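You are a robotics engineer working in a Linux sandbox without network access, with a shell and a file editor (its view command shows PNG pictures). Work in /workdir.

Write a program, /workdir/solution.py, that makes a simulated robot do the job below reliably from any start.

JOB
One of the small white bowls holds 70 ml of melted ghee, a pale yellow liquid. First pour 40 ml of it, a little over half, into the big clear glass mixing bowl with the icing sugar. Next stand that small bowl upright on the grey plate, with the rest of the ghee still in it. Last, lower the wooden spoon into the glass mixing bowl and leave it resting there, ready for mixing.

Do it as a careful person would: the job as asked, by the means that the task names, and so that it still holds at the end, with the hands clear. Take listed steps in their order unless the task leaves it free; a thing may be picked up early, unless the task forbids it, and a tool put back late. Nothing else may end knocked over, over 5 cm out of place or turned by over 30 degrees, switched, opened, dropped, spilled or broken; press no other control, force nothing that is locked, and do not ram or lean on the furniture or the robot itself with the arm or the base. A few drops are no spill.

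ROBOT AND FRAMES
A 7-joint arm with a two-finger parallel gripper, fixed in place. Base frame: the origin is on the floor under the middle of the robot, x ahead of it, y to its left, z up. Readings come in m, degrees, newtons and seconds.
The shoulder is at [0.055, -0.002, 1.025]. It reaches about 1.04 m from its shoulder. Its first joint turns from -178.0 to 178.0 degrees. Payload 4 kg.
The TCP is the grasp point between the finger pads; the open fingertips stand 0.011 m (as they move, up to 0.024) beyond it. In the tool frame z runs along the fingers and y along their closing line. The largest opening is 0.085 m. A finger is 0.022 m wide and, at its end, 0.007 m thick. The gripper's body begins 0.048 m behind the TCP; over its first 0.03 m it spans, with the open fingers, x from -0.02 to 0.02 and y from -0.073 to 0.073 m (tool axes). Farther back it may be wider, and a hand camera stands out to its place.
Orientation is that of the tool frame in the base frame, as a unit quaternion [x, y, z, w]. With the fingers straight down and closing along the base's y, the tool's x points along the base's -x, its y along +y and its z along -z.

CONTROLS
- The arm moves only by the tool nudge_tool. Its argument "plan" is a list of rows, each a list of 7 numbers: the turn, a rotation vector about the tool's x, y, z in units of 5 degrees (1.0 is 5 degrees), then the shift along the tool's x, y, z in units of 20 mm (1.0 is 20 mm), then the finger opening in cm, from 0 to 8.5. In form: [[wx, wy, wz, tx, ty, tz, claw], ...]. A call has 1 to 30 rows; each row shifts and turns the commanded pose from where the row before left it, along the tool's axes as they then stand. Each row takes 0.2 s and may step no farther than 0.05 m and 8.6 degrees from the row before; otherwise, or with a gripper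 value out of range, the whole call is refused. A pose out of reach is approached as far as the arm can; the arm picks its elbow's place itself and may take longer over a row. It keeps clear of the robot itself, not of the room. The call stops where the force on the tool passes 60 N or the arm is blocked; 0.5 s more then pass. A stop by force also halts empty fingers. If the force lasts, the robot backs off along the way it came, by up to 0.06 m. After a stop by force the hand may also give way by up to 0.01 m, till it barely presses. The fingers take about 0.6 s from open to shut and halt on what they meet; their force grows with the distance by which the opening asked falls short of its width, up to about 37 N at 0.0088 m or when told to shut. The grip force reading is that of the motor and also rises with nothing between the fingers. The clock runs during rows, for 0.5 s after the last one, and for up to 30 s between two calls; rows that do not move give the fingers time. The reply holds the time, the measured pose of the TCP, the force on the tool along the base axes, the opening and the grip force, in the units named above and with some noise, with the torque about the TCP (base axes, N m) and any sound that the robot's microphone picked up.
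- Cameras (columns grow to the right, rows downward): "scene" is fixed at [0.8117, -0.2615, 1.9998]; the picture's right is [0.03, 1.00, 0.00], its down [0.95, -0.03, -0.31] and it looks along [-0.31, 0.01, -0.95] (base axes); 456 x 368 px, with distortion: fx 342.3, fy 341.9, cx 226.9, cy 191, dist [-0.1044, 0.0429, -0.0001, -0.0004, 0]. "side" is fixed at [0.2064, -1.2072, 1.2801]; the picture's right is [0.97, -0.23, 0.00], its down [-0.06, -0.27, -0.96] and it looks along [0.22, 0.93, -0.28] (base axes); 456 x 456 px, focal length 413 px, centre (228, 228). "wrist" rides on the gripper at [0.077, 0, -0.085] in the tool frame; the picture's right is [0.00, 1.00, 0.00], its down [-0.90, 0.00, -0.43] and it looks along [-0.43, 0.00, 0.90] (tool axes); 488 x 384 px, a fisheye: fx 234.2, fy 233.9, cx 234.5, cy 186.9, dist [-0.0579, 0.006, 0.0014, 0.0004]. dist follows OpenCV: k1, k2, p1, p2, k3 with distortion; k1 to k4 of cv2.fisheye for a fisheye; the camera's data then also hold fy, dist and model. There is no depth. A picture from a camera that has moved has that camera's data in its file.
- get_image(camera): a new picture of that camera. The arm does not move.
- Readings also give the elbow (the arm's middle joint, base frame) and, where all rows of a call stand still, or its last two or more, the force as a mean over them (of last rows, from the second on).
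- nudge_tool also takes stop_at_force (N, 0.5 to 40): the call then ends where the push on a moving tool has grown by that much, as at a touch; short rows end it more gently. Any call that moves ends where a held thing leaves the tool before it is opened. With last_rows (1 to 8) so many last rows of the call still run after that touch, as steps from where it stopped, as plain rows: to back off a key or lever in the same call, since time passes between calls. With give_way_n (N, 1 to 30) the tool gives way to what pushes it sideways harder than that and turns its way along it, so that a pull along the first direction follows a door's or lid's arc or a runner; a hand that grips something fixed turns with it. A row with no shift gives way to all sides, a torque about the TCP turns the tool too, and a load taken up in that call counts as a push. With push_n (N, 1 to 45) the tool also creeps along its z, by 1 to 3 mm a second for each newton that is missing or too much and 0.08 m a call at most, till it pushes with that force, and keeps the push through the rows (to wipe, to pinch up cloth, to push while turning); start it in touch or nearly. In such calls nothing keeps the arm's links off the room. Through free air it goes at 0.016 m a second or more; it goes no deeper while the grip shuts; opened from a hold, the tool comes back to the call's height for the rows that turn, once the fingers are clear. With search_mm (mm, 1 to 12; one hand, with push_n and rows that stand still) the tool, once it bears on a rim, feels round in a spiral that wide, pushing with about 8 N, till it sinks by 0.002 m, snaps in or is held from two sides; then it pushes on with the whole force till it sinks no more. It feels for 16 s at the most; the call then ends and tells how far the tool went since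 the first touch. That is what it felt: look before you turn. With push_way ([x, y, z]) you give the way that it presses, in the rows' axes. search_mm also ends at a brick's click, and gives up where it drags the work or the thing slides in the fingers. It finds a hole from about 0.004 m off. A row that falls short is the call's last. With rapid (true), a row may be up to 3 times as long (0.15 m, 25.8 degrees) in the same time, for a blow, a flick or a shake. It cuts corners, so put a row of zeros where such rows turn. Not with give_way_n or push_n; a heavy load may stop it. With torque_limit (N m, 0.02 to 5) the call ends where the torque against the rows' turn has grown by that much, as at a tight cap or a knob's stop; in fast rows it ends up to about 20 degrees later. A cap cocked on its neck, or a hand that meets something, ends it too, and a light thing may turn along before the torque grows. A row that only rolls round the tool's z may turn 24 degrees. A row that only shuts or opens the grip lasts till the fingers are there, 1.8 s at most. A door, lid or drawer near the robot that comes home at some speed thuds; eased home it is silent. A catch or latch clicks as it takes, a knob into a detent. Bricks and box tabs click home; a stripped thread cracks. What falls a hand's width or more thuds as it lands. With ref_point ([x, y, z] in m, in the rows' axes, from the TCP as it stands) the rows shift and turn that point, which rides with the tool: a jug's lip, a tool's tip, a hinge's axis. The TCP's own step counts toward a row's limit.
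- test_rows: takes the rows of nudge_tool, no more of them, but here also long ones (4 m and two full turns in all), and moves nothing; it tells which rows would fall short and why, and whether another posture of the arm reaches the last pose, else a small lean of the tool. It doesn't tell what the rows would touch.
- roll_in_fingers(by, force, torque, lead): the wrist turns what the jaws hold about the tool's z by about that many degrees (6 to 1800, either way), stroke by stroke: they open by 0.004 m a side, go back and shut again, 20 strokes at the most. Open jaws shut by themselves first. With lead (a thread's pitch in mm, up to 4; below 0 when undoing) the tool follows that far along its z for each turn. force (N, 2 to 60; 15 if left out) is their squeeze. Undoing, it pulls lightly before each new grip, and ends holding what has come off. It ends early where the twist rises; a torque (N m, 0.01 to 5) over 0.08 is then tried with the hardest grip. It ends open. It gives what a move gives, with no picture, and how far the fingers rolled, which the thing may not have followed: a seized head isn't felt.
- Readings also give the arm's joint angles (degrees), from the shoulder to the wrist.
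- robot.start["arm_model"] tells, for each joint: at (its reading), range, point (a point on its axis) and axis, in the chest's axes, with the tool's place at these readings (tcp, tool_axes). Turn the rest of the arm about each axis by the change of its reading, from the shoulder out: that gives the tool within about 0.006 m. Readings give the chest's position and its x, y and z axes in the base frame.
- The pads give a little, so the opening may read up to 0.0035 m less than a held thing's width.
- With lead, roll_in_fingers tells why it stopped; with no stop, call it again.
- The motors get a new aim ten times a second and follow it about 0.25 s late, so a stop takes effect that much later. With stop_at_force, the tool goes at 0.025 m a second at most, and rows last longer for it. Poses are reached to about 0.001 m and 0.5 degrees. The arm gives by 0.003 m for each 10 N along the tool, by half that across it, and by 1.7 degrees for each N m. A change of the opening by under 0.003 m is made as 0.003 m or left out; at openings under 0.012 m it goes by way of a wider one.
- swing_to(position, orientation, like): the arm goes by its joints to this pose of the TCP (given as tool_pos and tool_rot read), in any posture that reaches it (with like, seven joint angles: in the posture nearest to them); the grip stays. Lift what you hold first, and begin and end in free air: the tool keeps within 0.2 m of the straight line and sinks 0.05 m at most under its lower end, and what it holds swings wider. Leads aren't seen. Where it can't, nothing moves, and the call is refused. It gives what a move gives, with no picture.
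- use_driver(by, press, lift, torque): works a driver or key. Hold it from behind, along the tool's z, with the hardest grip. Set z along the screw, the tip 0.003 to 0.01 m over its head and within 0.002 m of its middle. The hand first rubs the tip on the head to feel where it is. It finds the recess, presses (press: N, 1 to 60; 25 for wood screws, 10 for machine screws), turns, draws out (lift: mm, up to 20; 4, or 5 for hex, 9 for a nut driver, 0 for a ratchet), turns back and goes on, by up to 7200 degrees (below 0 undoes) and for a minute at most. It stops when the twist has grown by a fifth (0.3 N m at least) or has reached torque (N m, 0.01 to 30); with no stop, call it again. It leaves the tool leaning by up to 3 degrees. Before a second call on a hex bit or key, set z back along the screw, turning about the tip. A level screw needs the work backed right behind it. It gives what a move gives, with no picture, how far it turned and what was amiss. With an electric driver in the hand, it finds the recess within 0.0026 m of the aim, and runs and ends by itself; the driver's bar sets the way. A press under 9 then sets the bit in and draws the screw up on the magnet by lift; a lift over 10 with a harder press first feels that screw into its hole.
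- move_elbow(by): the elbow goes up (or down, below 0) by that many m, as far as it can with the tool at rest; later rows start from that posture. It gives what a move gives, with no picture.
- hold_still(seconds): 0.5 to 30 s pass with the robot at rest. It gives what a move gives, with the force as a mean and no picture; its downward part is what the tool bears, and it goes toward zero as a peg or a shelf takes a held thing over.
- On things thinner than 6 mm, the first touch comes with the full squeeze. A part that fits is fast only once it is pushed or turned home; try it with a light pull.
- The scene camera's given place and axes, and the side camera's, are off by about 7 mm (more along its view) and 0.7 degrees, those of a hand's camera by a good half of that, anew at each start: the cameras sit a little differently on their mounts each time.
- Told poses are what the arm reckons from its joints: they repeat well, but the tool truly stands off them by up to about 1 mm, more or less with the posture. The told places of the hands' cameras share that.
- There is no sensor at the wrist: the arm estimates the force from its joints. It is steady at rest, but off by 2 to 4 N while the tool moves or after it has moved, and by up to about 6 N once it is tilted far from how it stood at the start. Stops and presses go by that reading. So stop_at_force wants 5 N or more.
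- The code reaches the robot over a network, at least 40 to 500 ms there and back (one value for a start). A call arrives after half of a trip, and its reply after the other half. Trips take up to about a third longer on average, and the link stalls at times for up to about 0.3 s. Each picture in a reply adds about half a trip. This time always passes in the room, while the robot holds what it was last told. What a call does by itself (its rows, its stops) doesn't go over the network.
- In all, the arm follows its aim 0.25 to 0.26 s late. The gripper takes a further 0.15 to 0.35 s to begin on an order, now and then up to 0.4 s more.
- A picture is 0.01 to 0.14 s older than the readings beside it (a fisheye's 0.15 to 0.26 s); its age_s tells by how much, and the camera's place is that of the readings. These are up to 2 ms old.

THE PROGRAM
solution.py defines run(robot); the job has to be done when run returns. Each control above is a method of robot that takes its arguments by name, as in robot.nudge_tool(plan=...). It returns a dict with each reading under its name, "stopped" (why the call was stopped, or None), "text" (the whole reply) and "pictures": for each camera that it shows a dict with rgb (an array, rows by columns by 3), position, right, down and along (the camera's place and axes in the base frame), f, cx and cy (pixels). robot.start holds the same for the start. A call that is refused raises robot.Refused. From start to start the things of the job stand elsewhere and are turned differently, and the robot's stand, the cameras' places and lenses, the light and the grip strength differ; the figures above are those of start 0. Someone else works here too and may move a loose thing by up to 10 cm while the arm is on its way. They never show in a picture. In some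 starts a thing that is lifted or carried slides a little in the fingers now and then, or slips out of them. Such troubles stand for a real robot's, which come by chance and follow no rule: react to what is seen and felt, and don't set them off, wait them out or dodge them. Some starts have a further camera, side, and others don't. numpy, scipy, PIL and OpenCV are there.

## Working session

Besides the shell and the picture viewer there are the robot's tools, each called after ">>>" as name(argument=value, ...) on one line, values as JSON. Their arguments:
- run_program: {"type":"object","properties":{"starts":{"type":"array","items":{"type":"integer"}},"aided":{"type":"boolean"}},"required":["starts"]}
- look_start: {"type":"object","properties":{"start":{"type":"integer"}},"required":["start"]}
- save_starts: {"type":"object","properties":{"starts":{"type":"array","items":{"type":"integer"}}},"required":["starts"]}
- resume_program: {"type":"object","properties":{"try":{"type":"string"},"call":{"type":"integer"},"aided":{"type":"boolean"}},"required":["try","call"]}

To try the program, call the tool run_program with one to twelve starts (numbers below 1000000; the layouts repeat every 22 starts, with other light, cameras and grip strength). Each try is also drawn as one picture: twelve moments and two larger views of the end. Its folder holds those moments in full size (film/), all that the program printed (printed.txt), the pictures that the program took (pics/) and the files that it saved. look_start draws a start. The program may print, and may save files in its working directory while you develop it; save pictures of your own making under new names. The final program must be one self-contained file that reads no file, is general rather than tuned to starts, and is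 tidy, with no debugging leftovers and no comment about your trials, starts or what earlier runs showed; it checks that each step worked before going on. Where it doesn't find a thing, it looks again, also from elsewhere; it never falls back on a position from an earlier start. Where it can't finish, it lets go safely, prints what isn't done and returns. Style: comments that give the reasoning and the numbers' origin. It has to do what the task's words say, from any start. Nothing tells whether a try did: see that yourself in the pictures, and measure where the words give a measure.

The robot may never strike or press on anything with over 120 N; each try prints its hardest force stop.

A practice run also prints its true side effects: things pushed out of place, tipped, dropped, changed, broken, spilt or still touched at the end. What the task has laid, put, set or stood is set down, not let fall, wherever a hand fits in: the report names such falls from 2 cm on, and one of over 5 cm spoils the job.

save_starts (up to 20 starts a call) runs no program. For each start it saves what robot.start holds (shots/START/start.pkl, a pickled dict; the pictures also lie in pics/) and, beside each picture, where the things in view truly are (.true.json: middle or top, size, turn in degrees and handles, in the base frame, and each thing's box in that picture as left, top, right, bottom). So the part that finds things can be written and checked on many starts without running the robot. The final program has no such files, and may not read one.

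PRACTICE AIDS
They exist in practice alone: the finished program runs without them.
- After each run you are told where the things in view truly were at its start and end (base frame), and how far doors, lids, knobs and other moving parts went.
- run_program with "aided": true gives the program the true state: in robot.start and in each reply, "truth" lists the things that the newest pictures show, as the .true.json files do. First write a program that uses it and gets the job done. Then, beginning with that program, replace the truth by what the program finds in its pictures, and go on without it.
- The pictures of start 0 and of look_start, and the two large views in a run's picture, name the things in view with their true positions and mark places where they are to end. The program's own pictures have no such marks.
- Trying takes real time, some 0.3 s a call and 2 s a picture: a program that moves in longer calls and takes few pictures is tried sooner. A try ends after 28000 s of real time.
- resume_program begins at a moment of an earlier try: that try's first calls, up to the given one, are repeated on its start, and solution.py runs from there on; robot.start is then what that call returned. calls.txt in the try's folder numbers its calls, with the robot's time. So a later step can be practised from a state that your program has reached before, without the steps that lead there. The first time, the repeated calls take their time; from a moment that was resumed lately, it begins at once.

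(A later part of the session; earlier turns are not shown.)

```bash
cd /workdir; cat src/a_base.py src/d_arm.py
```

```text
"""Pour 40 ml of ghee into the mixing bowl, stand its bowl on the plate, lay the spoon in.

The small bowl is wider than the jaws, so it is pinched by its wall, just short of the
ghee, and tipped away from the fingers. The amount is read from the level of the ghee in
the hand camera's picture: the bowl is tipped a little too little, levelled, read, and
tipped again for the rest. The scene camera tells roughly where things are; the hand camera
confirms each right before it is used, since things may be moved or slide in the fingers.

Lengths are in m, angles in degrees, places in the base frame unless said otherwise.
"""
import contextlib
import itertools
from collections import namedtuple

import cv2
import numpy as np
from scipy.ndimage import gaussian_filter1d, map_coordinates
from scipy.optimize import least_squares
from scipy.spatial.transform import Rotation

# ---------------------------------------------------------------- the things

TO_POUR = 40.0                  # ml, from the job
COUNTER = 0.860                 # height of the worktop

# Small bowl. Its pose is that of the middle of its rim; depths count down from there.
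BOWL_HEIGHT = 0.0555
BOWL_WALL_RADIUS = 0.0443       # middle of the wall at the rim, where the jaws meet
BOWL_EDGE_RADIUS = 0.0434       # where the shaded inside meets the lit top of the rim
BOWL_FLARE = 13.0               # lean of the upper wall; at this lean a pinch holds it level
# Per depth of the ghee's surface: the radius of its shoreline, measured in close pictures,
# and the amount, found by weighing at 0.91 g/ml (continued by geometry at both ends).
GHEE_DEPTH = np.array([14.0, 20.0, 24.6, 28.2, 31.5, 35.1, 39.0, 42.0, 46.0]) / 1000
GHEE_RADIUS = np.array([40.4, 38.6, 36.9, 35.4, 33.7, 31.6, 28.2, 24.5, 15.0]) / 1000
GHEE_ML = np.array([128.0, 93.5, 70.0, 53.0, 38.8, 25.0, 12.8, 5.5, 0.0])
# What stays in the bowl after it has been held at a tilt for a few seconds.
POUR_TILT = np.array([15.0, 28.0, 36.0, 42.0, 46.5, 51.0, 54.5, 59.5, 64.5])
POUR_LEFT_ML = np.array([135.0, 95.0, 70.0, 52.0, 41.0, 30.0, 22.0, 13.0, 7.5])

# Mixing bowl: the line of its glass as (radius, height), from the middle out to the rim.
MIXING_WALL = np.array([[0.0, 0.866], [0.060, 0.866], [0.088, 0.876], [0.112, 0.905],
                        [0.128, 0.945], [0.138, 0.975]])
MIXING_RADIUS, MIXING_RIM = MIXING_WALL[-1]

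PLATE_RADIUS, PLATE_RIM, PLATE_WELL = 0.099, 0.879, 0.866

# Spoon. Its frame lies in the middle of its length on the handle's axis, x toward the head.
SPOON_HALF = 0.1495
SPOON_HANDLE_RADIUS = 0.006
SPOON_HEAD = (0.1135, 0.036, 0.024)     # middle along x, half length, half width


def ml_at(depth):
    return np.interp(depth, GHEE_DEPTH, GHEE_ML)


def depth_of(ml):
    return np.interp(-ml, -GHEE_ML, GHEE_DEPTH)


def tilt_to_keep(ml):
    return np.interp(-ml, -POUR_LEFT_ML, POUR_TILT)


# ---------------------------------------------------------------- geometry

X, Y, UP = np.eye(3)


def unit(v):
    v = np.asarray(v, float)
    return v / np.linalg.norm(v, axis=-1, keepdims=True)


def turn(axis, degrees):
    return cv2.Rodrigues(axis * np.radians(degrees))[0]


def axes_from(z, x):
    """Axes with this z, and with their x as near the given one as can be."""
    z = unit(z)
    x = unit(x - z * np.dot(z, x))
    return np.column_stack([x, np.cross(z, x), z])


def heading(degrees):
    return np.array([np.cos(np.radians(degrees)), np.sin(np.radians(degrees)), 0.0])


def bearing(v):
    return np.degrees(np.arctan2(v[1], v[0]))


def angle_between(a, b):
    return np.degrees(np.arccos(np.clip(np.dot(unit(a), unit(b)), -1, 1)))


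def at_height(p, z):
    return np.array([p[0], p[1], z])


def apart(a, b):
    """Distance over the ground."""
    return np.hypot(a[0] - b[0], a[1] - b[1])


def spokes(n):
    """n level unit vectors, evenly spread."""
    return np.array([heading(a) for a in np.arange(n) * 360 / n])


def wrapped(degrees):
    return (degrees + 180) % 360 - 180


class Pose:
    """A frame: origin p and axes R (columns). a @ b is b, given in a's frame."""

    def __init__(self, p, R=np.eye(3)):
        self.p, self.R = np.array(p, float), np.array(R, float)

    def __matmul__(self, other):
        return Pose(self.p + self.R @ other.p, self.R @ other.R)

    def __add__(self, shift):
        return Pose(self.p + shift, self.R)

    def inverse(self):
        return Pose(-self.R.T @ self.p, self.R.T)

    def points(self, local):
        return np.asarray(local) @ self.R.T + self.p

    def rotvec_to(self, other):
        return Rotation.from_matrix(self.R.T @ other.R).as_rotvec()

    def toward(self, other, share):
        step = Rotation.from_rotvec(self.rotvec_to(other) * share).as_matrix()
        return Pose(self.p + (other.p - self.p) * share, self.R @ step)


# ---------------------------------------------------------------- the arm

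# From robot.start["arm_model"]: the links from shoulder to elbow, wrist and TCP.
SHOULDER = np.array([0.060, 0.0, 1.025])
UPPER_ARM, FOREARM, HAND = 0.4208, 0.3143, 0.3095
# How far the wrist may be from the shoulder; both leave room to the elbow's stops.
WRIST_NEAREST, WRIST_FARTHEST = 0.30, 0.712
MAST_BEARING = 98.0     # farther left, the arm comes within 0.09 of the robot's own mast
FINGERTIP, FINGER_HALF_WIDTH = 0.024, 0.011     # of the shut fingers, from the TCP
CLEAR_HEIGHT = 1.10     # a swing from here stays 0.05 over the mixing bowl, the tallest thing


class Trouble(Exception):
    """A step did not go as it should."""


def outward(p):
    return unit(at_height(p - SHOULDER, 0))


def pose_at(joints):
    q1, q2, q3, q4, q5, q6, q7 = joints
    upper = turn(UP, q1) @ turn(Y, q2)
    fore = upper @ turn(UP, -q3) @ turn(Y, q4)
    hand = fore @ turn(UP, -q5) @ turn(Y, q6) @ turn(UP, 180 - q7)
    return Pose(SHOULDER + UPPER_ARM * upper[:, 2] + FOREARM * fore[:, 2] + HAND * hand[:, 2], hand)


def joints_for(pose):
    """The joint angles for this pose with the elbow up, or None if it is out of easy reach."""
    wrist = pose.p - HAND * pose.R[:, 2] - SHOULDER
    span = np.linalg.norm(wrist)
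    if not WRIST_NEAREST <= span <= WRIST_FARTHEST + 1e-6 or np.hypot(*wrist[:2]) < 0.17:
        return None

    def corner(a, b, opposite):
        return np.degrees(np.arccos((a * a + b * b - opposite * opposite) / (2 * a * b)))

    q1 = bearing(wrist)
    q2 = angle_between(wrist, UP) - corner(UPPER_ARM, span, FOREARM)
    q4 = 180 - corner(UPPER_ARM, FOREARM, span)
    hand = (turn(UP, q1) @ turn(Y, q2 + q4)).T @ pose.R
    q5 = (90 - bearing(hand[:, 2])) % 180 - 90
    bent = turn(UP, q5) @ hand
    q6 = np.degrees(np.arctan2(bent[0, 2], bent[2, 2]))
    q7 = wrapped(180 - bearing((turn(Y, -q6) @ bent)[:, 0]))
    return np.array([q1, q2, 0, q4, q5, q6, q7]) if q1 < MAST_BEARING and abs(q6) < 112 and abs(q7) < 165 else None


def reachable(*poses):
    return all(joints_for(pose) is not None for pose in poses)


def drawn_in(pose):
    """The pose, shifted toward the robot as far as its reach asks."""
    wrist = pose.p - HAND * pose.R[:, 2]
    room = np.sqrt(max(WRIST_FARTHEST ** 2 - (wrist[2] - SHOULDER[2]) ** 2, 0))
    return pose + outward(wrist) * min(room - apart(wrist, SHOULDER), 0)


def viewpoint(target, distance, rolls=(0,)):
    """Poses that point the fingers at the target, which then shows just over their tips.

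    They look aslant if they can: from straight above, the ghee mirrors the ceiling light.
    """
    out = outward(target)
    for lean in (35, 45, 25, 15, 5, -5, -15, -25):
        sight = np.sin(np.radians(lean)) * out - np.cos(np.radians(lean)) * UP
        poses = [Pose(target - distance * sight, axes_from(sight, out) @ turn(UP, roll)) for roll in rolls]
        if reachable(*poses):
            return poses
    raise Trouble("a place to be looked at is out of reach")


def hand_parts(opening):
    """The gripper as convex parts (corner points, tool frame), traced from its pictures."""
    half = opening / 2
    tip = FINGERTIP - 0.013 * (opening / 0.085) ** 2        # the fingers draw back as they open

    def part(half_width, outline):
        return np.array([[x, y, z] for x in (-half_width, half_width) for y, z in outline])

    parts = [part(0.022, [(-0.035, -0.048), (0.035, -0.048), (-0.04, -0.08), (0.04, -0.08)])]
    pad = [(half, tip), (half + 0.007, tip), (half + 0.012, tip - 0.012),
           (half + 0.012, tip - 0.040), (half, tip - 0.040)]
    links = [(half, tip - 0.040), (half + 0.029, tip - 0.047), (0.062, -0.066), (0.062, -0.08), (0.0, -0.08)]
    for side in (-1, 1):
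        parts.append(part(FINGER_HALF_WIDTH, [(side * y, z) for y, z in pad]))
        parts.append(part(0.015, [(side * y, z) for y, z in links]))
    return parts


class Arm:
    """The robot's controls in terms of poses, with its latest readings."""

    def __init__(self, robot):
        self.robot = robot
        self.note(robot.start)
        self.opening = min(self.width, 0.085)       # as last ordered
        self.camera_shift = np.zeros(3)

    def note(self, reply):
        self.pose = Pose(reply["tool_pos"], Rotation.from_quat(reply["tool_rot"]).as_matrix())
        self.joints, self.width = np.array(reply["joint angles"]), reply["width"]
        return reply

    def follow(self, path, step=0.04, turn_step=7.0, touch=None):
        """Go through these poses, with at most this shift and turn in each row of 0.2 s.

        With `touch` (N) the move may end on contact; returns whether it did.
        """
        poses, last = [], self.pose
        for goal in path:
            rows = max(np.linalg.norm(goal.p - last.p) / step,
                       np.degrees(np.linalg.norm(last.rotvec_to(goal))) / turn_step)
            poses += [last.toward(goal, share) for share in np.linspace(0, 1, int(rows) + 2)[1:]]
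            last = goal
        options = {"stop_at_force": touch} if touch else {}
        for first in range(0, len(poses), 30):
            batch = [self.pose] + poses[first:first + 30]
            plan = [[*np.degrees(a.rotvec_to(b)) / 5, *a.R.T @ (b.p - a.p) / 0.02, self.opening * 100]
                    for a, b in zip(batch, batch[1:])]
            stopped = self.note(self.robot.nudge_tool(plan=np.array(plan).tolist(), **options))["stopped"]
            if stopped and touch and "force" in stopped:
                return True
            if stopped:
                raise Trouble(stopped)
            self.check_arrival(batch[-1])
        return False

    def check_arrival(self, goal):
        if np.linalg.norm(goal.p - self.pose.p) > 0.008 or np.linalg.norm(self.pose.rotvec_to(goal)) > 0.05:
            raise Trouble("the arm fell short of a pose")

    def set_opening(self, opening):
        self.opening = opening
        self.note(self.robot.nudge_tool(plan=[[0, 0, 0, 0, 0, 0, opening * 100]]))

    def wait(self, seconds):
        self.note(self.robot.hold_still(seconds=seconds))

    def rise(self, height=CLEAR_HEIGHT):
        if self.pose.p[2] < height - 0.002:
            heights = np.linspace(self.pose.p[2], height, 4)[1:]
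            self.follow([drawn_in(Pose(at_height(self.pose.p, z), self.pose.R)) for z in heights])

    def swing(self, goal):
        """With an empty hand: up, across by the joints, and down to the goal."""
        self.rise()
        above = drawn_in(Pose(at_height(goal.p, max(goal.p[2], CLEAR_HEIGHT)), goal.R))
        joints = joints_for(above)
        if joints is None:
            raise Trouble("a pose is out of reach")
        try:
            self.note(self.robot.swing_to(position=above.p.tolist(), like=joints.tolist(),
                                          orientation=Rotation.from_matrix(above.R).as_quat().tolist()))
        except self.robot.Refused:      # close to the robot, the joints' own way may dip too low
            self.glide(above)
        self.check_arrival(above)
        if above.p[2] > goal.p[2]:
            self.follow([goal])

    def glide(self, goal, load=((0, 0, 0),)):
        """Like a swing, but in rows, so that no point of the load (tool frame) dips on the way."""
        joints = joints_for(goal)
        if joints is None:
            raise Trouble("a pose is out of reach")
        change, path = joints - self.joints, []
        ends = [pose.points(load)[:, 2].min() for pose in (self.pose, goal)]
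        for share in np.linspace(0, 1, int(np.abs(change).max() / 4) + 2)[1:-1]:
            pose = pose_at(self.joints + share * change)
            dip = np.interp(share, [0, 1], ends) - pose.points(load)[:, 2].min()
            path.append(drawn_in(pose + UP * max(dip, 0)))
        self.follow(path + [goal], turn_step=8.0)

    def hand_view(self):
        view = View(self.robot.get_image(camera="wrist")["pictures"]["wrist"], self.camera_shift)
        for part in hand_parts(self.width):
            view.hide(self.pose.points(part))
        return view

    def scene_view(self):
        return View(self.robot.get_image(camera="scene")["pictures"]["scene"])
```

```bash
cd /workdir; cat src/e_plans.py src/c_bowl.py
```

```text
# ---------------------------------------------------------------- plans for the small bowl

CARRY_HEIGHT = 1.06     # of the rim: the foot then clears the mixing bowl by 0.027
LIP_HEIGHT = 1.01       # while pouring: 0.033 over the mixing bowl's rim
PINCH_OPENING = 0.024   # 0.009 to each side of the wall, and narrow enough between neighbours
BOWL_BODY = np.vstack([0.049 * spokes(24), 0.03 * spokes(12) - UP * BOWL_HEIGHT])


def pinch_pose(bowl, lean, depth):
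    """The tool on the wall of the standing bowl, with the lower finger corner this deep.

    The pads lie flat on the flared wall. In that plane the fingers lean by `lean`, and the
    place on the rim is the one where this lean points away from the robot, for reach.
    """
    flare, lean = np.radians([BOWL_FLARE, lean])
    round_rim = turn(UP, bearing(outward(bowl.p)) + 180 - np.degrees(np.arctan2(np.tan(lean), np.sin(flare))))
    radial, along = round_rim[:, 0], -round_rim[:, 1]
    down = -np.sin(flare) * radial - np.cos(flare) * UP
    corner = FINGERTIP * np.cos(lean) + FINGER_HALF_WIDTH * np.sin(lean)
    # Set back by 0.0065, the part of the pads that overlaps the wall is centred on the spot.
    place = bowl.p + BOWL_WALL_RADIUS * radial + (depth - corner) * down - 0.0065 * along
    return Pose(place, axes_from(np.cos(lean) * down + np.sin(lean) * along, along))


def bowl_in_hand(tool, bowl):
    """The bowl in the tool frame, with its x pointing from the fingers to the lip."""
    return tool.inverse() @ Pose(bowl.p, axes_from(bowl.R[:, 2], tool.R[:, 1]))


def overlap(held):
    """How far below the rim the lower finger corner lies."""
    corners = [[x, 0, FINGERTIP] for x in (-FINGER_HALF_WIDTH, FINGER_HALF_WIDTH)]
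    return -held.inverse().points(corners)[:, 2].min()


def level(place, yaw):
    """The level bowl; yaw 0 has its lip pointing away from the robot."""
    return Pose(place, turn(UP, bearing(outward(place)) + yaw))


def yaw_of(bowl):
    return wrapped(bearing(bowl.R[:, 0]) - bearing(outward(bowl.p)))


def tipped(ready, tilt):
    """The bowl tipped from its level pose `ready`; the lip only sinks, till it is low."""
    lip = at_height(ready.p + BOWL_WALL_RADIUS * ready.R[:, 0], np.interp(tilt, [0, 35], [ready.p[2], LIP_HEIGHT]))
    axes = ready.R @ turn(Y, tilt)
    return Pose(lip - BOWL_WALL_RADIUS * axes[:, 0], axes)


def lifted(bowl, held):
    """The bowl at carrying height over its place, or as near to that as the arm reaches."""
    return drawn_in(Pose(at_height(bowl.p, CARRY_HEIGHT), bowl.R) @ held.inverse()) @ held


def plan_pour(held, mixing, most_inward=0.07):
    """The level pose to pour from: the lip over the middle, or as near to it as reach allows."""
    out = outward(mixing.p)
    for inward, yaw in itertools.product(np.arange(0, most_inward + 0.001, 0.005), (-80, -70, -90, -60, -100)):
        axes = turn(UP, bearing(out) + yaw)
        # The stream lands about 0.01 beyond the lip.
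        ready = Pose(at_height(mixing.p, CARRY_HEIGHT) - inward * out - (BOWL_WALL_RADIUS + 0.01) * axes[:, 0], axes)
        if reachable(*(tipped(ready, tilt) @ held.inverse() for tilt in (0, 20, 40, 62))):
            return ready
    return None


def plan_stand(held, place):
    """The bowl standing with its rim at this place; near the robot the hand must turn aside."""
    for yaw in sorted(range(-220, 40, 10), key=lambda a: abs(a + 72)):
        bowl = level(place, yaw)
        if reachable((bowl + UP * -0.01) @ held.inverse(), lifted(bowl, held) @ held.inverse()):
            return bowl
    return None


def plan_pinch(bowl, depth, mixing, next_place):
    """The most upright pinch that reaches, for that one holds best against the bowl's weight.

    If it can, it leaves reach to spare: each degree that the bowl slides round costs 0.007.
    """
    for most_inward, lean in itertools.product((0.01, 0.025, 0.045), range(22, 50, 3)):
        tool = pinch_pose(bowl, lean, depth)
        held = bowl_in_hand(tool, bowl)
        raised = lifted(tool @ held, held)
        if (reachable(tool, tool + UP * 0.05, raised @ held.inverse()) and apart(raised.p, bowl.p) < 0.04
                and apart(raised.p, mixing.p) > min(apart(bowl.p, mixing.p) - 0.002, MIXING_RADIUS + 0.075)
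                and (next_place != MIXING_BOWL or plan_pour(held, mixing, most_inward))):
            return tool
    raise Trouble("the bowl of ghee or the mixing bowl is out of reach")


def arc(start, goal, spacing):
    """Level poses of the bowl on a way round the robot, which keeps it in reach."""
    ends = np.array([[apart(b.p, SHOULDER), bearing(outward(b.p)), b.p[2], yaw_of(b)] for b in (start, goal)])
    ends[1, 3] = ends[0, 3] + wrapped(ends[1, 3] - ends[0, 3])
    radius, swept, _, turned = ends[0, 0], *np.abs(ends[1] - ends[0])[1:]
    length = max(np.linalg.norm(goal.p - start.p), np.radians(swept) * radius, turned * 0.006)
    return [level(at_height(SHOULDER + r * heading(a), z), yaw)
            for r, a, z, yaw in np.linspace(*ends, int(length / spacing) + 2)[1:]]


# ---------------------------------------------------------------- plans for the spoon

SPOON_OPENING = 0.035
SPOON_CARRY_HEIGHT = 1.05       # of its lowest point: the head may droop by 0.07 over the mixing bowl
SPOON_ENTRY_HEIGHT = 1.00       # likewise, for the last look before it goes in
# At rest in the mixing bowl the head lies on the glass and the handle on the rim: the spoon
# then slopes by 29 degrees, with its middle 0.052 off the bowl's axis. Let go steeper, it slides.
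REST_SLOPE, REST_OFFSET, REST_HEIGHT = 29.0, 0.052, 0.940
Rest = namedtuple("Rest", "awkward side roll")
SPOON_ENDS = np.array([[-SPOON_HALF, 0, 0], [SPOON_HALF, 0, 0]])
# Outermost points of the hand camera, of the box opposite it and of the wrist (tool frame).
HAND_BULK = np.array([[x, y, z] for x, ys, zs in ((0.098, (-0.02, 0.02), (-0.077, -0.107)),
                                                  (-0.054, (-0.025, 0.025), (-0.077, -0.112)),
                                                  (0.0, (-0.04, 0.04), (-0.12, -0.16)))
                      for y in ys for z in zs])


def spoon_grip(along, lean, flipped):
    """The tool in the lying spoon's frame: fingers leaning toward the head by `lean`."""
    z = turn(Y, -lean) @ -UP
    lean = np.radians(lean)
    corner = FINGERTIP * np.cos(lean) + FINGER_HALF_WIDTH * abs(np.sin(lean))
    # The handle is so low that the fingertips must graze the worktop to get round it. Aimed
    # 0.0015 into it, they press with about 3 N. The handle runs through their last 0.008.
    place = at_height(along * X - 0.016 * z, corner - 0.0015 - SPOON_HANDLE_RADIUS)
    return Pose(place, axes_from(z, -X if flipped else X))


def resting(mixing, side, roll):
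    """The spoon at rest, its handle `side` degrees round from pointing away from the robot."""
    toward_handle = bearing(outward(mixing.p)) + side
    return Pose(at_height(mixing.p + REST_OFFSET * heading(toward_handle), REST_HEIGHT),
                turn(UP, toward_handle + 180) @ turn(Y, REST_SLOPE) @ turn(X, roll))


def spoon_aloft(tool, held, height):
    """The tool raised till the spoon's lowest point is at this height, and within reach."""
    return drawn_in(tool + UP * (height - (tool @ held).points(SPOON_ENDS)[:, 2].min()))


def hand_and_glass(tool, mixing):
    """For each outer point of the hand: its height, and how far it is outside the mixing bowl's glass."""
    points = tool.points(np.vstack([HAND_BULK, *hand_parts(SPOON_OPENING)[::2]]))
    wall = np.interp(points[:, 2], MIXING_WALL[1:, 1], MIXING_WALL[1:, 0])
    return points[:, 2], np.linalg.norm(points[:, :2] - mixing.p[:2], axis=1) - wall


def plan_rest(held, mixing):
    """The easiest way to lay the spoon in with this grip, or None.

    The handle sticks out by 0.045, so it is kept from pointing at the wall behind the bowl.
    """
    ways = itertools.product(range(60, 301, 15), range(-40, 41, 10))
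    for rest in sorted(Rest((roll / 20) ** 2 + ((side - 180) / 90) ** 4, side, roll) for side, roll in ways):
        tool = resting(mixing, rest.side, rest.roll) @ held.inverse()
        entry = spoon_aloft(tool, held, SPOON_ENTRY_HEIGHT)
        if not reachable(tool, tool + UP * 0.03, entry, spoon_aloft(tool, held, SPOON_CARRY_HEIGHT)):
            continue
        # The hand keeps 0.01 off the glass and over the sugar, which is 0.925 high.
        height, outside = hand_and_glass(tool, mixing)
        clear = (height > MIXING_RIM + 0.01) | (outside < -0.01) & (height > 0.935)
        if apart(entry.p, tool.p) < 0.07 and clear.all():
            return rest
    return None


def spoon_grips(spoon, mixing):
    """The grips that reach the lying spoon, as (awkwardness, tool pose), the easiest first.

    Easiest is a slight pen grip near the middle, with the camera on the side of the head.
    """
    grips = itertools.product(np.arange(-0.075, 0.041, 0.02), range(-45, 46, 5), (False, True))
    for awkward, *grip in sorted((((along + 0.035) / 0.04) ** 2 + ((lean - 10) / 25) ** 2 + 3 * flipped,
                                  along, lean, flipped) for along, lean, flipped in grips):
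        tool = spoon @ spoon_grip(*grip)
        height, outside = hand_and_glass(tool, mixing)
        if (reachable(tool, tool + UP * 0.07, spoon_aloft(tool, tool.inverse() @ spoon, SPOON_CARRY_HEIGHT))
                and tool.points(HAND_BULK)[:, 2].min() > COUNTER + 0.04
                and np.all((height > MIXING_RIM + 0.01) | (outside > 0.04))):
            yield awkward, tool


def plan_spoon_grip(spoon, mixing):
    """The grip that best serves both to take the spoon and to lay it in; else any that takes it."""
    least, best = np.inf, None
    farther = mixing + 0.008 * outward(mixing.p)        # two sightings may differ by that
    for awkward, tool in spoon_grips(spoon, mixing):
        if awkward >= least:
            break
        rest = plan_rest(tool.inverse() @ spoon, farther)
        awkward += rest.awkward if rest else 100
        if awkward < least:
            least, best = awkward, tool
    if best is None:
        raise Trouble("the spoon is out of reach")
    return best


BowlFit = namedtuple("BowlFit", "pose depth score")


class BowlModel:
    """The small bowl's rim and the ghee's shoreline, as they would look from one camera.

    A guess v has seven numbers: a shift and a turn of the expected pose, in the axes of
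    `pivot` and about its origin, and a change of the ghee's depth. Guesses come in rows.
    """

    SPOKES = spokes(90)

    def __init__(self, view, expected, depth, pivot):
        self.view, self.expected, self.depth, self.pivot = view, expected, depth, pivot

    def poses(self, v):
        return nudged(self.expected, self.pivot, v)

    def rim(self, v, grow=0.0):
        middles, axes = self.poses(v)
        return middles[:, None] + (BOWL_EDGE_RADIUS + grow) * self.SPOKES @ axes.transpose(0, 2, 1)

    def shore(self, v, grow=0.0):
        # The surface stays level: its middle hangs under the point where the normals of
        # the wall meet the bowl's axis.
        middles, axes = self.poses(v)
        depth = self.depth + v[:, 6:]
        radius, above, below = (np.interp(depth + d, GHEE_DEPTH, GHEE_RADIUS) for d in (0, -0.002, 0.002))
        hang = radius * (above - below) / 0.004
        centres = middles - axes[:, :, 2] * (depth - hang) - UP * hang
        return centres[:, None] + (radius + grow)[:, None] * self.SPOKES

    def in_the_open(self, v):
        """Which points of the shoreline show well clear of the near rim."""
        middles, axes = self.poses(v)
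        sight, normal = self.shore(v) - self.view.place, axes[:, None, :, 2]
        share = ((middles - self.view.place)[:, None] * normal).sum(axis=2) / (sight * normal).sum(axis=2)
        crossing = self.view.place + sight * share[..., None]
        return np.linalg.norm(crossing - middles[:, None], axis=2) < BOWL_EDGE_RADIUS - 0.003


def edge_near(image, pixels, outward, reach, blur):
    """The outward rise within `reach` pixels of each point: its place and slope.

    Of two that are alike it takes the outer one: the ghee's meniscus may mirror the wall.
    """
    step, margin = 0.25, 16
    offsets = np.arange(-reach / step - margin, reach / step + margin + 1) * step
    profiles = sample(image, pixels[:, None] + offsets[None, :, None] * outward[:, None])
    slopes = gaussian_filter1d(profiles, blur / step, axis=1, order=1) / step
    before, here, after = (slopes[:, margin + k:k - margin] for k in (-1, 0, 1))
    steepest = here.max(axis=1, keepdims=True)
    peaks = (here == steepest) | (here > before) & (here >= after) & (here > 0.4 * steepest)
    peak = np.argmax(peaks * np.arange(1, peaks.shape[1] + 1), axis=1)
    before, top, after = (slope[np.arange(len(peak)), peak] for slope in (before, here, after))
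    between = np.clip(0.5 * (before - after) / np.minimum(before - 2 * top + after, -1e-9), -1, 1)
    return pixels + (offsets[margin + peak] + between * step)[:, None] * outward, top


def fit_bowl(view, expected, depth, pivot, spread):
    """The small bowl's pose and the ghee's depth from a close picture; `spread` is each number's doubt.

    The rim alone fixes where the bowl is, for the ghee may sway. The shoreline then tells the depth.
    """
    model, spread = BowlModel(view, expected, depth, pivot), np.array(spread, float)
    red, _, blue = np.moveaxis(view.rgb + 10, -1, 0)
    # Per line: its points, where it shows, what rises outward across it and by how much.
    # The red channel is blind to the ghee's glow on the wall, the blue one keenest to it.
    lines = [(model.rim, lambda v: True, np.log(red), 0.08),
             (model.shore, model.in_the_open, np.log(blue * blue / red), 0.3)]

    def shares_matched(v, width):
        shares = []
        for points, shows, image, rise in lines:
            inner, outer = (view.project(points(v, grow)) for grow in (-width, width))
            counted = shows(v) & view.sees(inner) & view.sees(outer)
            match = np.clip((sample(image, outer) - sample(image, inner)) / rise, 0, 1)
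            shares.append((match * counted).sum(axis=1) / np.maximum(counted.sum(axis=1), 25))
        return np.array(shares)

    def settled(v, points, shows, image, free, reach, blur):
        """The guess with its `free` numbers changed, so that the line lies on its edge."""
        pixels = view.project(points(v[None])[0])
        along = np.roll(pixels, -1, axis=0) - np.roll(pixels, 1, axis=0)
        outward = unit(along[:, ::-1] * [1, -1])
        outward *= np.sign(np.sum(outward * (pixels - pixels.mean(axis=0))))
        found, slope = edge_near(image, pixels, outward, reach, blur)
        keep = shows & view.sees(pixels) & (slope > 2)

        def guess(u):
            changed = v.copy()
            changed[free] = u * spread[free]
            return changed

        def misfit(u):
            off = ((view.project(points(guess(u)[None])[0]) - found) * outward).sum(axis=1)
            return np.concatenate([off[keep], 0.7 * u])

        return guess(least_squares(misfit, v[free] / spread[free], loss="cauchy", f_scale=0.6).x)

    # Coarsely first, with an ever finer comb; then each line to a fraction of a pixel.
    v = best_guess([lambda guesses, width=width: shares_matched(guesses, width).sum(axis=0)
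                    for width in (0.003, 0.0025, 0.002, 0.0015, 0.0015)], spread, 600)
    is_depth = np.arange(7) == 6
    # The rim is rounded, so its edge is as soft as if blurred by 0.0008.
    blur = 0.0008 * view.focal[0] / np.linalg.norm(expected.p - view.place)
    for reach in (3, 2, 2):
        v = settled(v, model.rim, True, red, ~is_depth & (spread > 0), reach, blur)
    for reach in (5, 4, 3):
        v = settled(v, model.shore, model.in_the_open(v[None])[0], blue, is_depth, reach, 0.6)
    middles, axes = model.poses(v[None])
    rim, shore = shares_matched(v[None], 0.0015)[0, 0], shares_matched(v[None], 0.003)[1, 0]
    # A lamp mirrored in the ghee can hide the shoreline; the expected depth then stands.
    return BowlFit(Pose(middles[0], axes[0]), depth + (v[6] if shore > 0.5 else 0), (2 * rim + shore) / 3)
```

```bash
cd /workdir; cat src/b_vision.py; ls runs/020_start83 runs/020_start83/pics | head -50; cat dev/hl.py
```

```text
# ---------------------------------------------------------------- pictures

SCENE_ERROR = 0.04              # the scene camera's 0.007 and 0.7 degrees, taken twice
NEARBY = SCENE_ERROR + 0.10     # for someone may move a thing by up to 0.10


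def sample(image, pixels, order=1, mode="nearest"):
    return map_coordinates(image, [pixels[..., 1], pixels[..., 0]], order=order, mode=mode)


class View:
    """One picture with its camera. `shift` corrects the camera's place, in its own axes."""

    def __init__(self, picture, shift=(0, 0, 0)):
        self.rgb = np.asarray(picture["rgb"], np.float32)
        axes = np.column_stack([picture["right"], picture["down"], picture["along"]])
        self.R = Rotation.from_matrix(axes).as_matrix()
        self.place = np.array(picture["position"], float) + self.R @ shift
        self.focal = np.array([picture["f"], picture.get("fy", picture["f"])])
        self.middle = np.array([picture["cx"], picture["cy"]])
        self.dist = np.array(picture.get("dist", np.zeros(5)), float)
        self.fisheye = picture.get("model") == "fisheye"
        # The corners of a fisheye's picture are black.
        lit = cv2.blur(self.rgb.max(axis=2), (3, 3)) > (8 if self.fisheye else -1)
        self.usable = cv2.erode(lit.astype(np.uint8), np.ones((9, 9), np.uint8))

    def project(self, points):
        x, y, z = np.moveaxis((np.asarray(points, float) - self.place) @ self.R, -1, 0)
        if self.fisheye:
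            r = np.hypot(x, y) + 1e-12
            t = np.minimum(np.arctan2(r, z), 1.6)
            gain = t * np.polyval([*self.dist[3::-1], 1], t * t) / r
            u, v = x * gain, y * gain
        else:
            k1, k2, p1, p2, k3 = self.dist
            x, y = (np.clip(c / np.maximum(z, 1e-3), -1.5, 1.5) for c in (x, y))
            rr = x * x + y * y
            gain = np.polyval([k3, k2, k1, 1], rr)
            u = x * gain + 2 * p1 * x * y + p2 * (rr + 2 * x * x)
            v = y * gain + 2 * p2 * x * y + p1 * (rr + 2 * y * y)
        return np.stack([u, v], -1) * self.focal + self.middle

    def hide(self, points, margin=4):
        """Leave out the part of the picture that this convex body covers."""
        hull = cv2.convexHull(np.round(self.project(points)).astype(np.int32))
        cv2.fillConvexPoly(self.usable, hull, 0)
        cv2.polylines(self.usable, [hull], True, 0, 2 * margin)

    def sees(self, pixels):
        return sample(self.usable, pixels, order=0, mode="constant") > 0

    def balanced(self):
        """Colours as shares of the picture's own white, which takes out exposure and cast."""
        colours = self.rgb[self.usable > 0][::7]
        plain = colours[colours.min(axis=1) >= 0.75 * colours.max(axis=1)]
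        # The brightest fifth of the unsaturated pixels is the white worktop or crockery.
        level = plain.sum(axis=1)
        return self.rgb / plain[level >= np.percentile(level, 80)].mean(axis=0)


class Plan:
    """A picture redrawn as seen from straight above, true to scale for things at one height.

    It covers a square of `half_span` round `middle`, and a border for the thing's own size.
    """

    def __init__(self, view, height, middle, half_span, border, cell):
        self.cell, self.half_span = cell, half_span
        n = int((half_span + border) / cell)
        dy, dx = np.mgrid[-n:n + 1, -n:n + 1] * cell
        self.places = at_height(middle, height) + np.stack([dx, dy, np.zeros_like(dx)], -1)
        self.inside = np.maximum(np.abs(dx), np.abs(dy)) <= half_span
        pixels = view.project(self.places).astype(np.float32)
        self.seen = view.sees(pixels)
        self.rgb = cv2.remap(view.balanced(), pixels[..., 0], pixels[..., 1], cv2.INTER_LINEAR)

    def best(self, score):
        cell = np.unravel_index(np.argmax(np.where(self.inside, score, -1)), score.shape)
        return Pose(self.places[cell]), float(score[cell])

    def band_mean(self, values, inner, outer, least_seen):
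        """Per place, the mean of the seen values in a band round it; less if little is seen."""
        n = int(np.ceil(outer / self.cell))
        r = np.hypot(*np.mgrid[-n:n + 1, -n:n + 1]) * self.cell
        band = ((r >= inner) & (r <= outer)).astype(np.float32)
        total, seen = (cv2.filter2D(np.float32(v), -1, band / band.sum(), borderType=cv2.BORDER_CONSTANT)
                       for v in (values * self.seen, self.seen))
        return total / np.maximum(seen, least_seen)

    def ring_votes(self, radius, vote, least_seen):
        """Per place, the mean over a circle round it of vote(slope across, slope along).

        The slopes are those of the log colours, per cell, so shade doesn't weaken them.
        Near a thing's last place the share `least_seen` of its circle will do, as the hand
        hides the rest; in a wide search that might be any bowl at the picture's edge.
        """
        least_seen = least_seen if self.half_span <= NEARBY else 0.8
        smooth = cv2.GaussianBlur(np.log(self.rgb + 0.1), (0, 0), 0.8)
        dx, dy = (cv2.Sobel(smooth, cv2.CV_32F, *d) / 8 for d in ((1, 0), (0, 1)))
        seen = cv2.erode(self.seen.astype(np.float32), np.ones((3, 3), np.uint8))
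        total, count = np.zeros_like(seen), np.zeros_like(seen)
        directions = spokes(48).astype(np.float32)
        for nx, ny, _ in directions:
            votes = vote(dx * nx + dy * ny, dy * nx - dx * ny) * seen
            back = np.float32([[1, 0, -nx * radius / self.cell], [0, 1, -ny * radius / self.cell]])
            total += cv2.warpAffine(votes, back, seen.shape[::-1])
            count += cv2.warpAffine(seen, back, seen.shape[::-1])
        return total / np.maximum(count, least_seen * len(directions))


def nudged(expected, pivot, guesses):
    """Origins and axes of the expected pose after each row's shift and turn about `pivot`."""
    turns = Rotation.from_rotvec(np.radians(guesses[:, 3:6]) @ pivot.R.T).as_matrix()
    return pivot.p + guesses[:, :3] @ pivot.R.T + turns @ (expected.p - pivot.p), turns @ expected.R


def best_guess(merits, spread, count):
    """Draw guesses, keep the best, and draw again round those; once for each merit function."""
    random = np.random.default_rng(0)
    guesses = random.normal(size=(3 * count, len(spread)))       # in units of the spread
    for merit in merits:
        # Of two that match equally, the one nearer the expected pose wins.
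        order = np.argsort(0.004 * (guesses ** 2).sum(axis=1) - merit(guesses * spread))
        best = guesses[order[:count // 30]]
        scatter = 0.5 * np.cov(best.T) + 0.05 ** 2 * np.eye(len(spread))
        drawn = np.repeat(best, 30, axis=0)
        guesses = np.vstack([best, drawn + random.multivariate_normal(0 * best[0], scatter, len(drawn))])
    return best[0] * spread


# Each finder searches a square round `middle` and returns its best pose with a score from
# 0 to about 1.

def find_mixing_bowl(view, middle, half_span):
    """The glass rim is a thin ring of streaks of either sign, with white sugar under it."""
    rim, floor = (Plan(view, z, middle, half_span, MIXING_RADIUS, 0.004) for z in (MIXING_RIM, COUNTER + 0.03))

    def streak(across, along):
        return np.clip((np.abs(across).max(axis=2) - 3 * np.abs(along).max(axis=2)) / 0.025 - 0.2, 0, 1)

    # The sugar may be hidden, so only what is seen not to be white counts against a place.
    other = floor.rgb.min(axis=2) < np.maximum(0.55, 0.8 * floor.rgb.max(axis=2))
    sugar = np.clip((1 - floor.band_mean(other, 0, 0.06, 1.0)) / 0.6, 0, 1)
    return rim.best(rim.ring_votes(MIXING_RADIUS, streak, 0.4) * sugar)


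def find_plate(view, middle, half_span):
    """An even grey disc, darker than the worktop all round."""
    plan = Plan(view, PLATE_RIM, middle, half_span, PLATE_RADIUS, 0.004)

    def brighter_outside(across, along):
        return np.clip((across.mean(axis=2) - 2 * np.abs(along.mean(axis=2))) / 0.03, 0, 1)

    top, low = plan.rgb.max(axis=2), plan.rgb.min(axis=2)
    grey = (low > 0.82 * top) & (top > 0.3) & (top < 0.85)
    edge = plan.ring_votes(PLATE_RADIUS, brighter_outside, 0.3)
    return plan.best(edge * plan.band_mean(grey, 0.06, 0.09, 0.25))


def find_ghee(view, middle, half_span, ml):
    """A dull yellow disc ringed with white. The pose is that of the bowl on the worktop.

    70 ml of ghee take out two thirds of the blue and a third of the green; 30 ml lie 0.6
    times as thick and are that much paler. The flour in a ramekin is as bright as its rim,
    the pistachios are greener, and the dark worktop has no white round it.
    """
    depth = depth_of(ml)
    tint = np.interp(ml, [30, 70], [0.6, 1.0])
    plan = Plan(view, COUNTER + BOWL_HEIGHT - depth, middle, half_span, 0.05, 0.003)
    red, green, blue = np.moveaxis(plan.rgb + 0.02, -1, 0)
    yellowness, redness = np.log(green / blue), np.log(red / green)
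    ghee = np.clip((yellowness / tint - 0.15) / 0.4, 0, 1) * np.clip(2 - np.abs(redness / tint - 0.09) / 0.1, 0, 1)
    white = (np.abs(yellowness) < 0.2) & (np.abs(redness) < 0.2) & (green > 0.4)
    disc, ring = (0, np.interp(depth, GHEE_DEPTH, GHEE_RADIUS) - 0.01), (0.039, 0.047)
    darker = plan.band_mean(np.log(green), *ring, 0.1) - plan.band_mean(np.log(green), *disc, 0.1)
    pose, score = plan.best(plan.band_mean(ghee, *disc, 0.7) * plan.band_mean(white, *ring, 0.7)
                            * np.clip(0.25 + darker / tint / 0.4, 0, 1))
    return pose + UP * depth, score


def woodness(rgb):
    """Near 1 for the spoon's orange, under half for granite and floor, 0 for red or yellow."""
    red, green, blue = np.moveaxis(rgb, -1, 0)
    warm = np.clip(np.minimum(red - green, green - blue) / 0.16, 0, 1)
    return warm * np.clip((0.55 - (green - blue)) / 0.15, 0, 1)


class SpoonModel:
    """Rates poses of the spoon: wood within its outline and none beside it."""

    def __init__(self, view):
        self.view, self.wood = view, cv2.GaussianBlur(woodness(view.balanced()), (0, 0), 0.6)
        x, y = np.mgrid[-0.165:0.166:0.006, -0.039:0.04:0.003].reshape(2, -1)
        on = self.covers(x, y, 0)
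        used = on | self.covers(x, y, 0.015) & ~self.covers(x, y, 0.003)
        self.on, self.head = on[used], x[used] > 0.07
        # The edge of the hollow head stands 0.006 above the handle's axis.
        self.points = np.column_stack([x[used], y[used], 0.002 + 0.004 * self.head])

    @staticmethod
    def covers(x, y, grow):
        middle, length, width = SPOON_HEAD
        handle = (np.abs(y) < SPOON_HANDLE_RADIUS + grow) & (x >= -SPOON_HALF - grow) & (x <= middle)
        return handle | (np.hypot((x - middle) / (length + grow), y / (width + grow)) <= 1)

    def scores(self, origins, axes, least_seen=(0.7, 0.7)):
        """`least_seen`: the shares of head and handle that should show; 0 leaves one out."""
        pixels = self.view.project(origins[:, None] + self.points @ axes.transpose(0, 2, 1))
        seen = self.view.sees(pixels)
        wood = sample(self.wood, pixels) * seen

        def mean(part, least):
            return wood[:, part].sum(axis=1) / np.maximum(seen[:, part].sum(axis=1), least * part.sum())

        ends = [mean(self.on & end, least) - mean(~self.on & end, least / 2)
                for end, least in zip((self.head, ~self.head), least_seen) if least]
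        return np.prod(np.maximum(ends, 0), axis=0) ** (1 / len(ends))

    def fit(self, expected, pivot, spread):
        """The best pose near the expected one, judged by the parts that the hand leaves in view."""
        seen = self.view.sees(self.view.project(expected.points(self.points)))
        shares = [seen[self.on & end].mean() for end in (self.head, ~self.head)]
        least_seen = [0.8 * share * (share > least) for share, least in zip(shares, (0.4, 0.1))]
        if not any(least_seen):
            return expected, 0.0

        def merit(guesses):
            return self.scores(*nudged(expected, pivot, guesses), least_seen)

        best = best_guess([merit] * 5, np.array(spread), 300)[None]
        origins, axes = nudged(expected, pivot, best)
        return Pose(origins[0], axes[0]), float(merit(best)[0])

    def shift_along(self, pose):
        """How far the spoon lies ahead of this pose, told by its neck or its tail if either shows."""
        x, y = np.mgrid[-0.27:0.27:0.003, -0.021:0.022:0.003].reshape(2, -1)
        pixels = self.view.project(pose.points(np.column_stack([x, y, 0 * x])))
        wood, seen = sample(self.wood, pixels), self.view.sees(pixels)
        # Each point votes by its side of the line between the woodiest and the rest.
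        votes = np.sign(wood - np.percentile(wood[seen], [40, 95]).mean()) * seen
        shifts = np.arange(-0.12, 0.121, 0.003)
        # A shift must be borne out by one point in five along the handle.
        return max(shifts, key=lambda s: votes[self.covers(x - s, y, 0)].sum() - abs(s) / 0.003 * 0.8)


def find_spoon(view, middle, half_span):
    """The head is a blob of wood; from each of the best blobs the handle is tried all round."""
    plan = Plan(view, COUNTER + 0.012, middle, half_span + SPOON_HEAD[0], 0.05, 0.003)
    wood, model = woodness(plan.rgb), SpoonModel(view)
    blobs = plan.band_mean(wood, 0, 0.02, 0.5) - plan.band_mean(wood, 0.038, 0.048, 0.5)
    axes = np.array([turn(UP, yaw) for yaw in range(0, 360, 2)])
    found = []
    for _ in range(10):
        head = plan.best(blobs)[0].p
        blobs[np.linalg.norm(plan.places - head, axis=2) < 0.025] = -1
        origins = at_height(head, COUNTER + SPOON_HANDLE_RADIUS) - SPOON_HEAD[0] * axes[:, :, 0]
        scores = model.scores(origins, axes)
        found.append((scores.max(), Pose(origins[scores.argmax()], axes[scores.argmax()])))
    rough = max(found, key=lambda f: f[0])[1]
    pose, _ = model.fit(rough, rough, [0.006, 0.003, 0, 0, 0, 1.5])
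    return pose, float(model.scores(pose.p[None], pose.R[None])[0])


# `sure` is the score from which a finding is believed.
Thing = namedtuple("Thing", "name find sure")
GHEE = Thing("bowl of ghee", find_ghee, 0.5)
MIXING_BOWL = Thing("mixing bowl", find_mixing_bowl, 0.45)
PLATE = Thing("plate", find_plate, 0.55)
SPOON = Thing("wooden spoon", find_spoon, 0.42)


runs/020_start83:
calls.txt
debug.txt
film
film.png
pics
printed.txt
solution.py

runs/020_start83/pics:
000_scene.json
000_scene.png
000_side.json
000_side.png
000_wrist.json
000_wrist.png
003_wrist.json
003_wrist.png
005_wrist.json
005_wrist.png
008_wrist.json
008_wrist.png
010_wrist.json
010_wrist.png
013_wrist.json
013_wrist.png
020_wrist.json
020_wrist.png
023_wrist.json
023_wrist.png
026_wrist.json
026_wrist.png
028_wrist.json
028_wrist.png
031_wrist.json
031_wrist.png
038_wrist.json
038_wrist.png
041_wrist.json
041_wrist.png
044_wrist.json
044_wrist.png
046_wrist.json
046_wrist.png
049_wrist.json
049_wrist.png
056_wrist.json
056_wrist.png
059_wrist.json
059_wrist.png
import sys,pickle,json,glob,time,re
exec(''.join(open(f'/workdir/src/{n}.py').read() for n in ('a_base','b_vision','c_bowl','d_arm','e_plans')))
np.set_printoptions(suppress=True,linewidth=200,precision=1)
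_s=pickle.load(open('/workdir/shots/3/start.pkl','rb'))
def _mount(s):
    t=Pose(s['tool_pos'],Rotation.from_quat(s['tool_rot']).as_matrix()); v=View(s['pictures']['wrist'])
    return t.inverse()@Pose(v.place,v.R)
MOUNT=_mount(_s)
def loadpic(f,shift=(0,0,0),width=0.0065):
    d=json.load(open(f[:-3]+'json')); d['rgb']=cv2.imread(f)[...,::-1]
    v0=View(d); tool=Pose(v0.place,v0.R)@MOUNT.inverse()
    v=View(d,np.array(shift)/1000)
    for part in hand_parts(width): v.hide(tool.points(part))
    return v,tool
def crop(v,c,S=3.0,n=480,dim=True):
    x0,y0=int(c[0])-n/S/2,int(c[1])-n/S/2
    im=v.rgb.astype(np.uint8).copy()
    if dim: im[v.usable==0]=im[v.usable==0]//2+np.array([0,0,60],np.uint8)
    im=cv2.warpAffine(im,np.float32([[S,0,-x0*S],[0,S,-y0*S]]),(n,n),flags=cv2.INTER_CUBIC)
    return im,lambda q:tuple(int(a) for a in np.round((q-[x0,y0])*S))
def save(ims,cols=3):
    ims=list(ims)
    while len(ims)%cols: ims.append(np.zeros_like(ims[0]))
    cv2.imwrite('/workdir/view/a.png',np.vstack([np.hstack(ims[i:i+cols]) for i in range(0,len(ims),cols)])[...,::-1])
class Plot:
    COL=[(255,0,0),(0,160,0),(0,0,255),(200,120,0),(160,0,200),(0,170,170),(0,0,0),(255,120,160),(120,120,120),(120,80,0),(120,200,0),(0,100,160)]
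    def __init__(s,xr,yr,w=720,h=440,xs=30,ys=1):
        s.im=np.full((h,w,3),255,np.uint8); s.xr,s.yr,s.w,s.h,s.n=xr,yr,w,h,0
        for x in np.arange(np.ceil(xr[0]/xs)*xs,xr[1],xs): cv2.line(s.im,s.px(x,yr[0]),s.px(x,yr[1]),(220,)*3); cv2.putText(s.im,'%g'%x,s.px(x,yr[0]),0,.4,(0,0,0))
        for y in np.arange(np.ceil(yr[0]/ys)*ys,yr[1],ys): cv2.line(s.im,s.px(xr[0],y),s.px(xr[1],y),(220,)*3); cv2.putText(s.im,'%g'%y,s.px(xr[0],y),0,.4,(0,0,0))
    def px(s,x,y): return int((x-s.xr[0])/(s.xr[1]-s.xr[0])*(s.w-1)),int((s.yr[1]-y)/(s.yr[1]-s.yr[0])*(s.h-1))
    def plot(s,x,y,label=''):
        c=s.COL[s.n%12]; s.n+=1
        cv2.polylines(s.im,[np.array([s.px(a,b) for a,b in zip(x,y)])],False,c,1,cv2.LINE_AA); cv2.putText(s.im,label,(s.w-110,13*s.n),0,.4,c)
```

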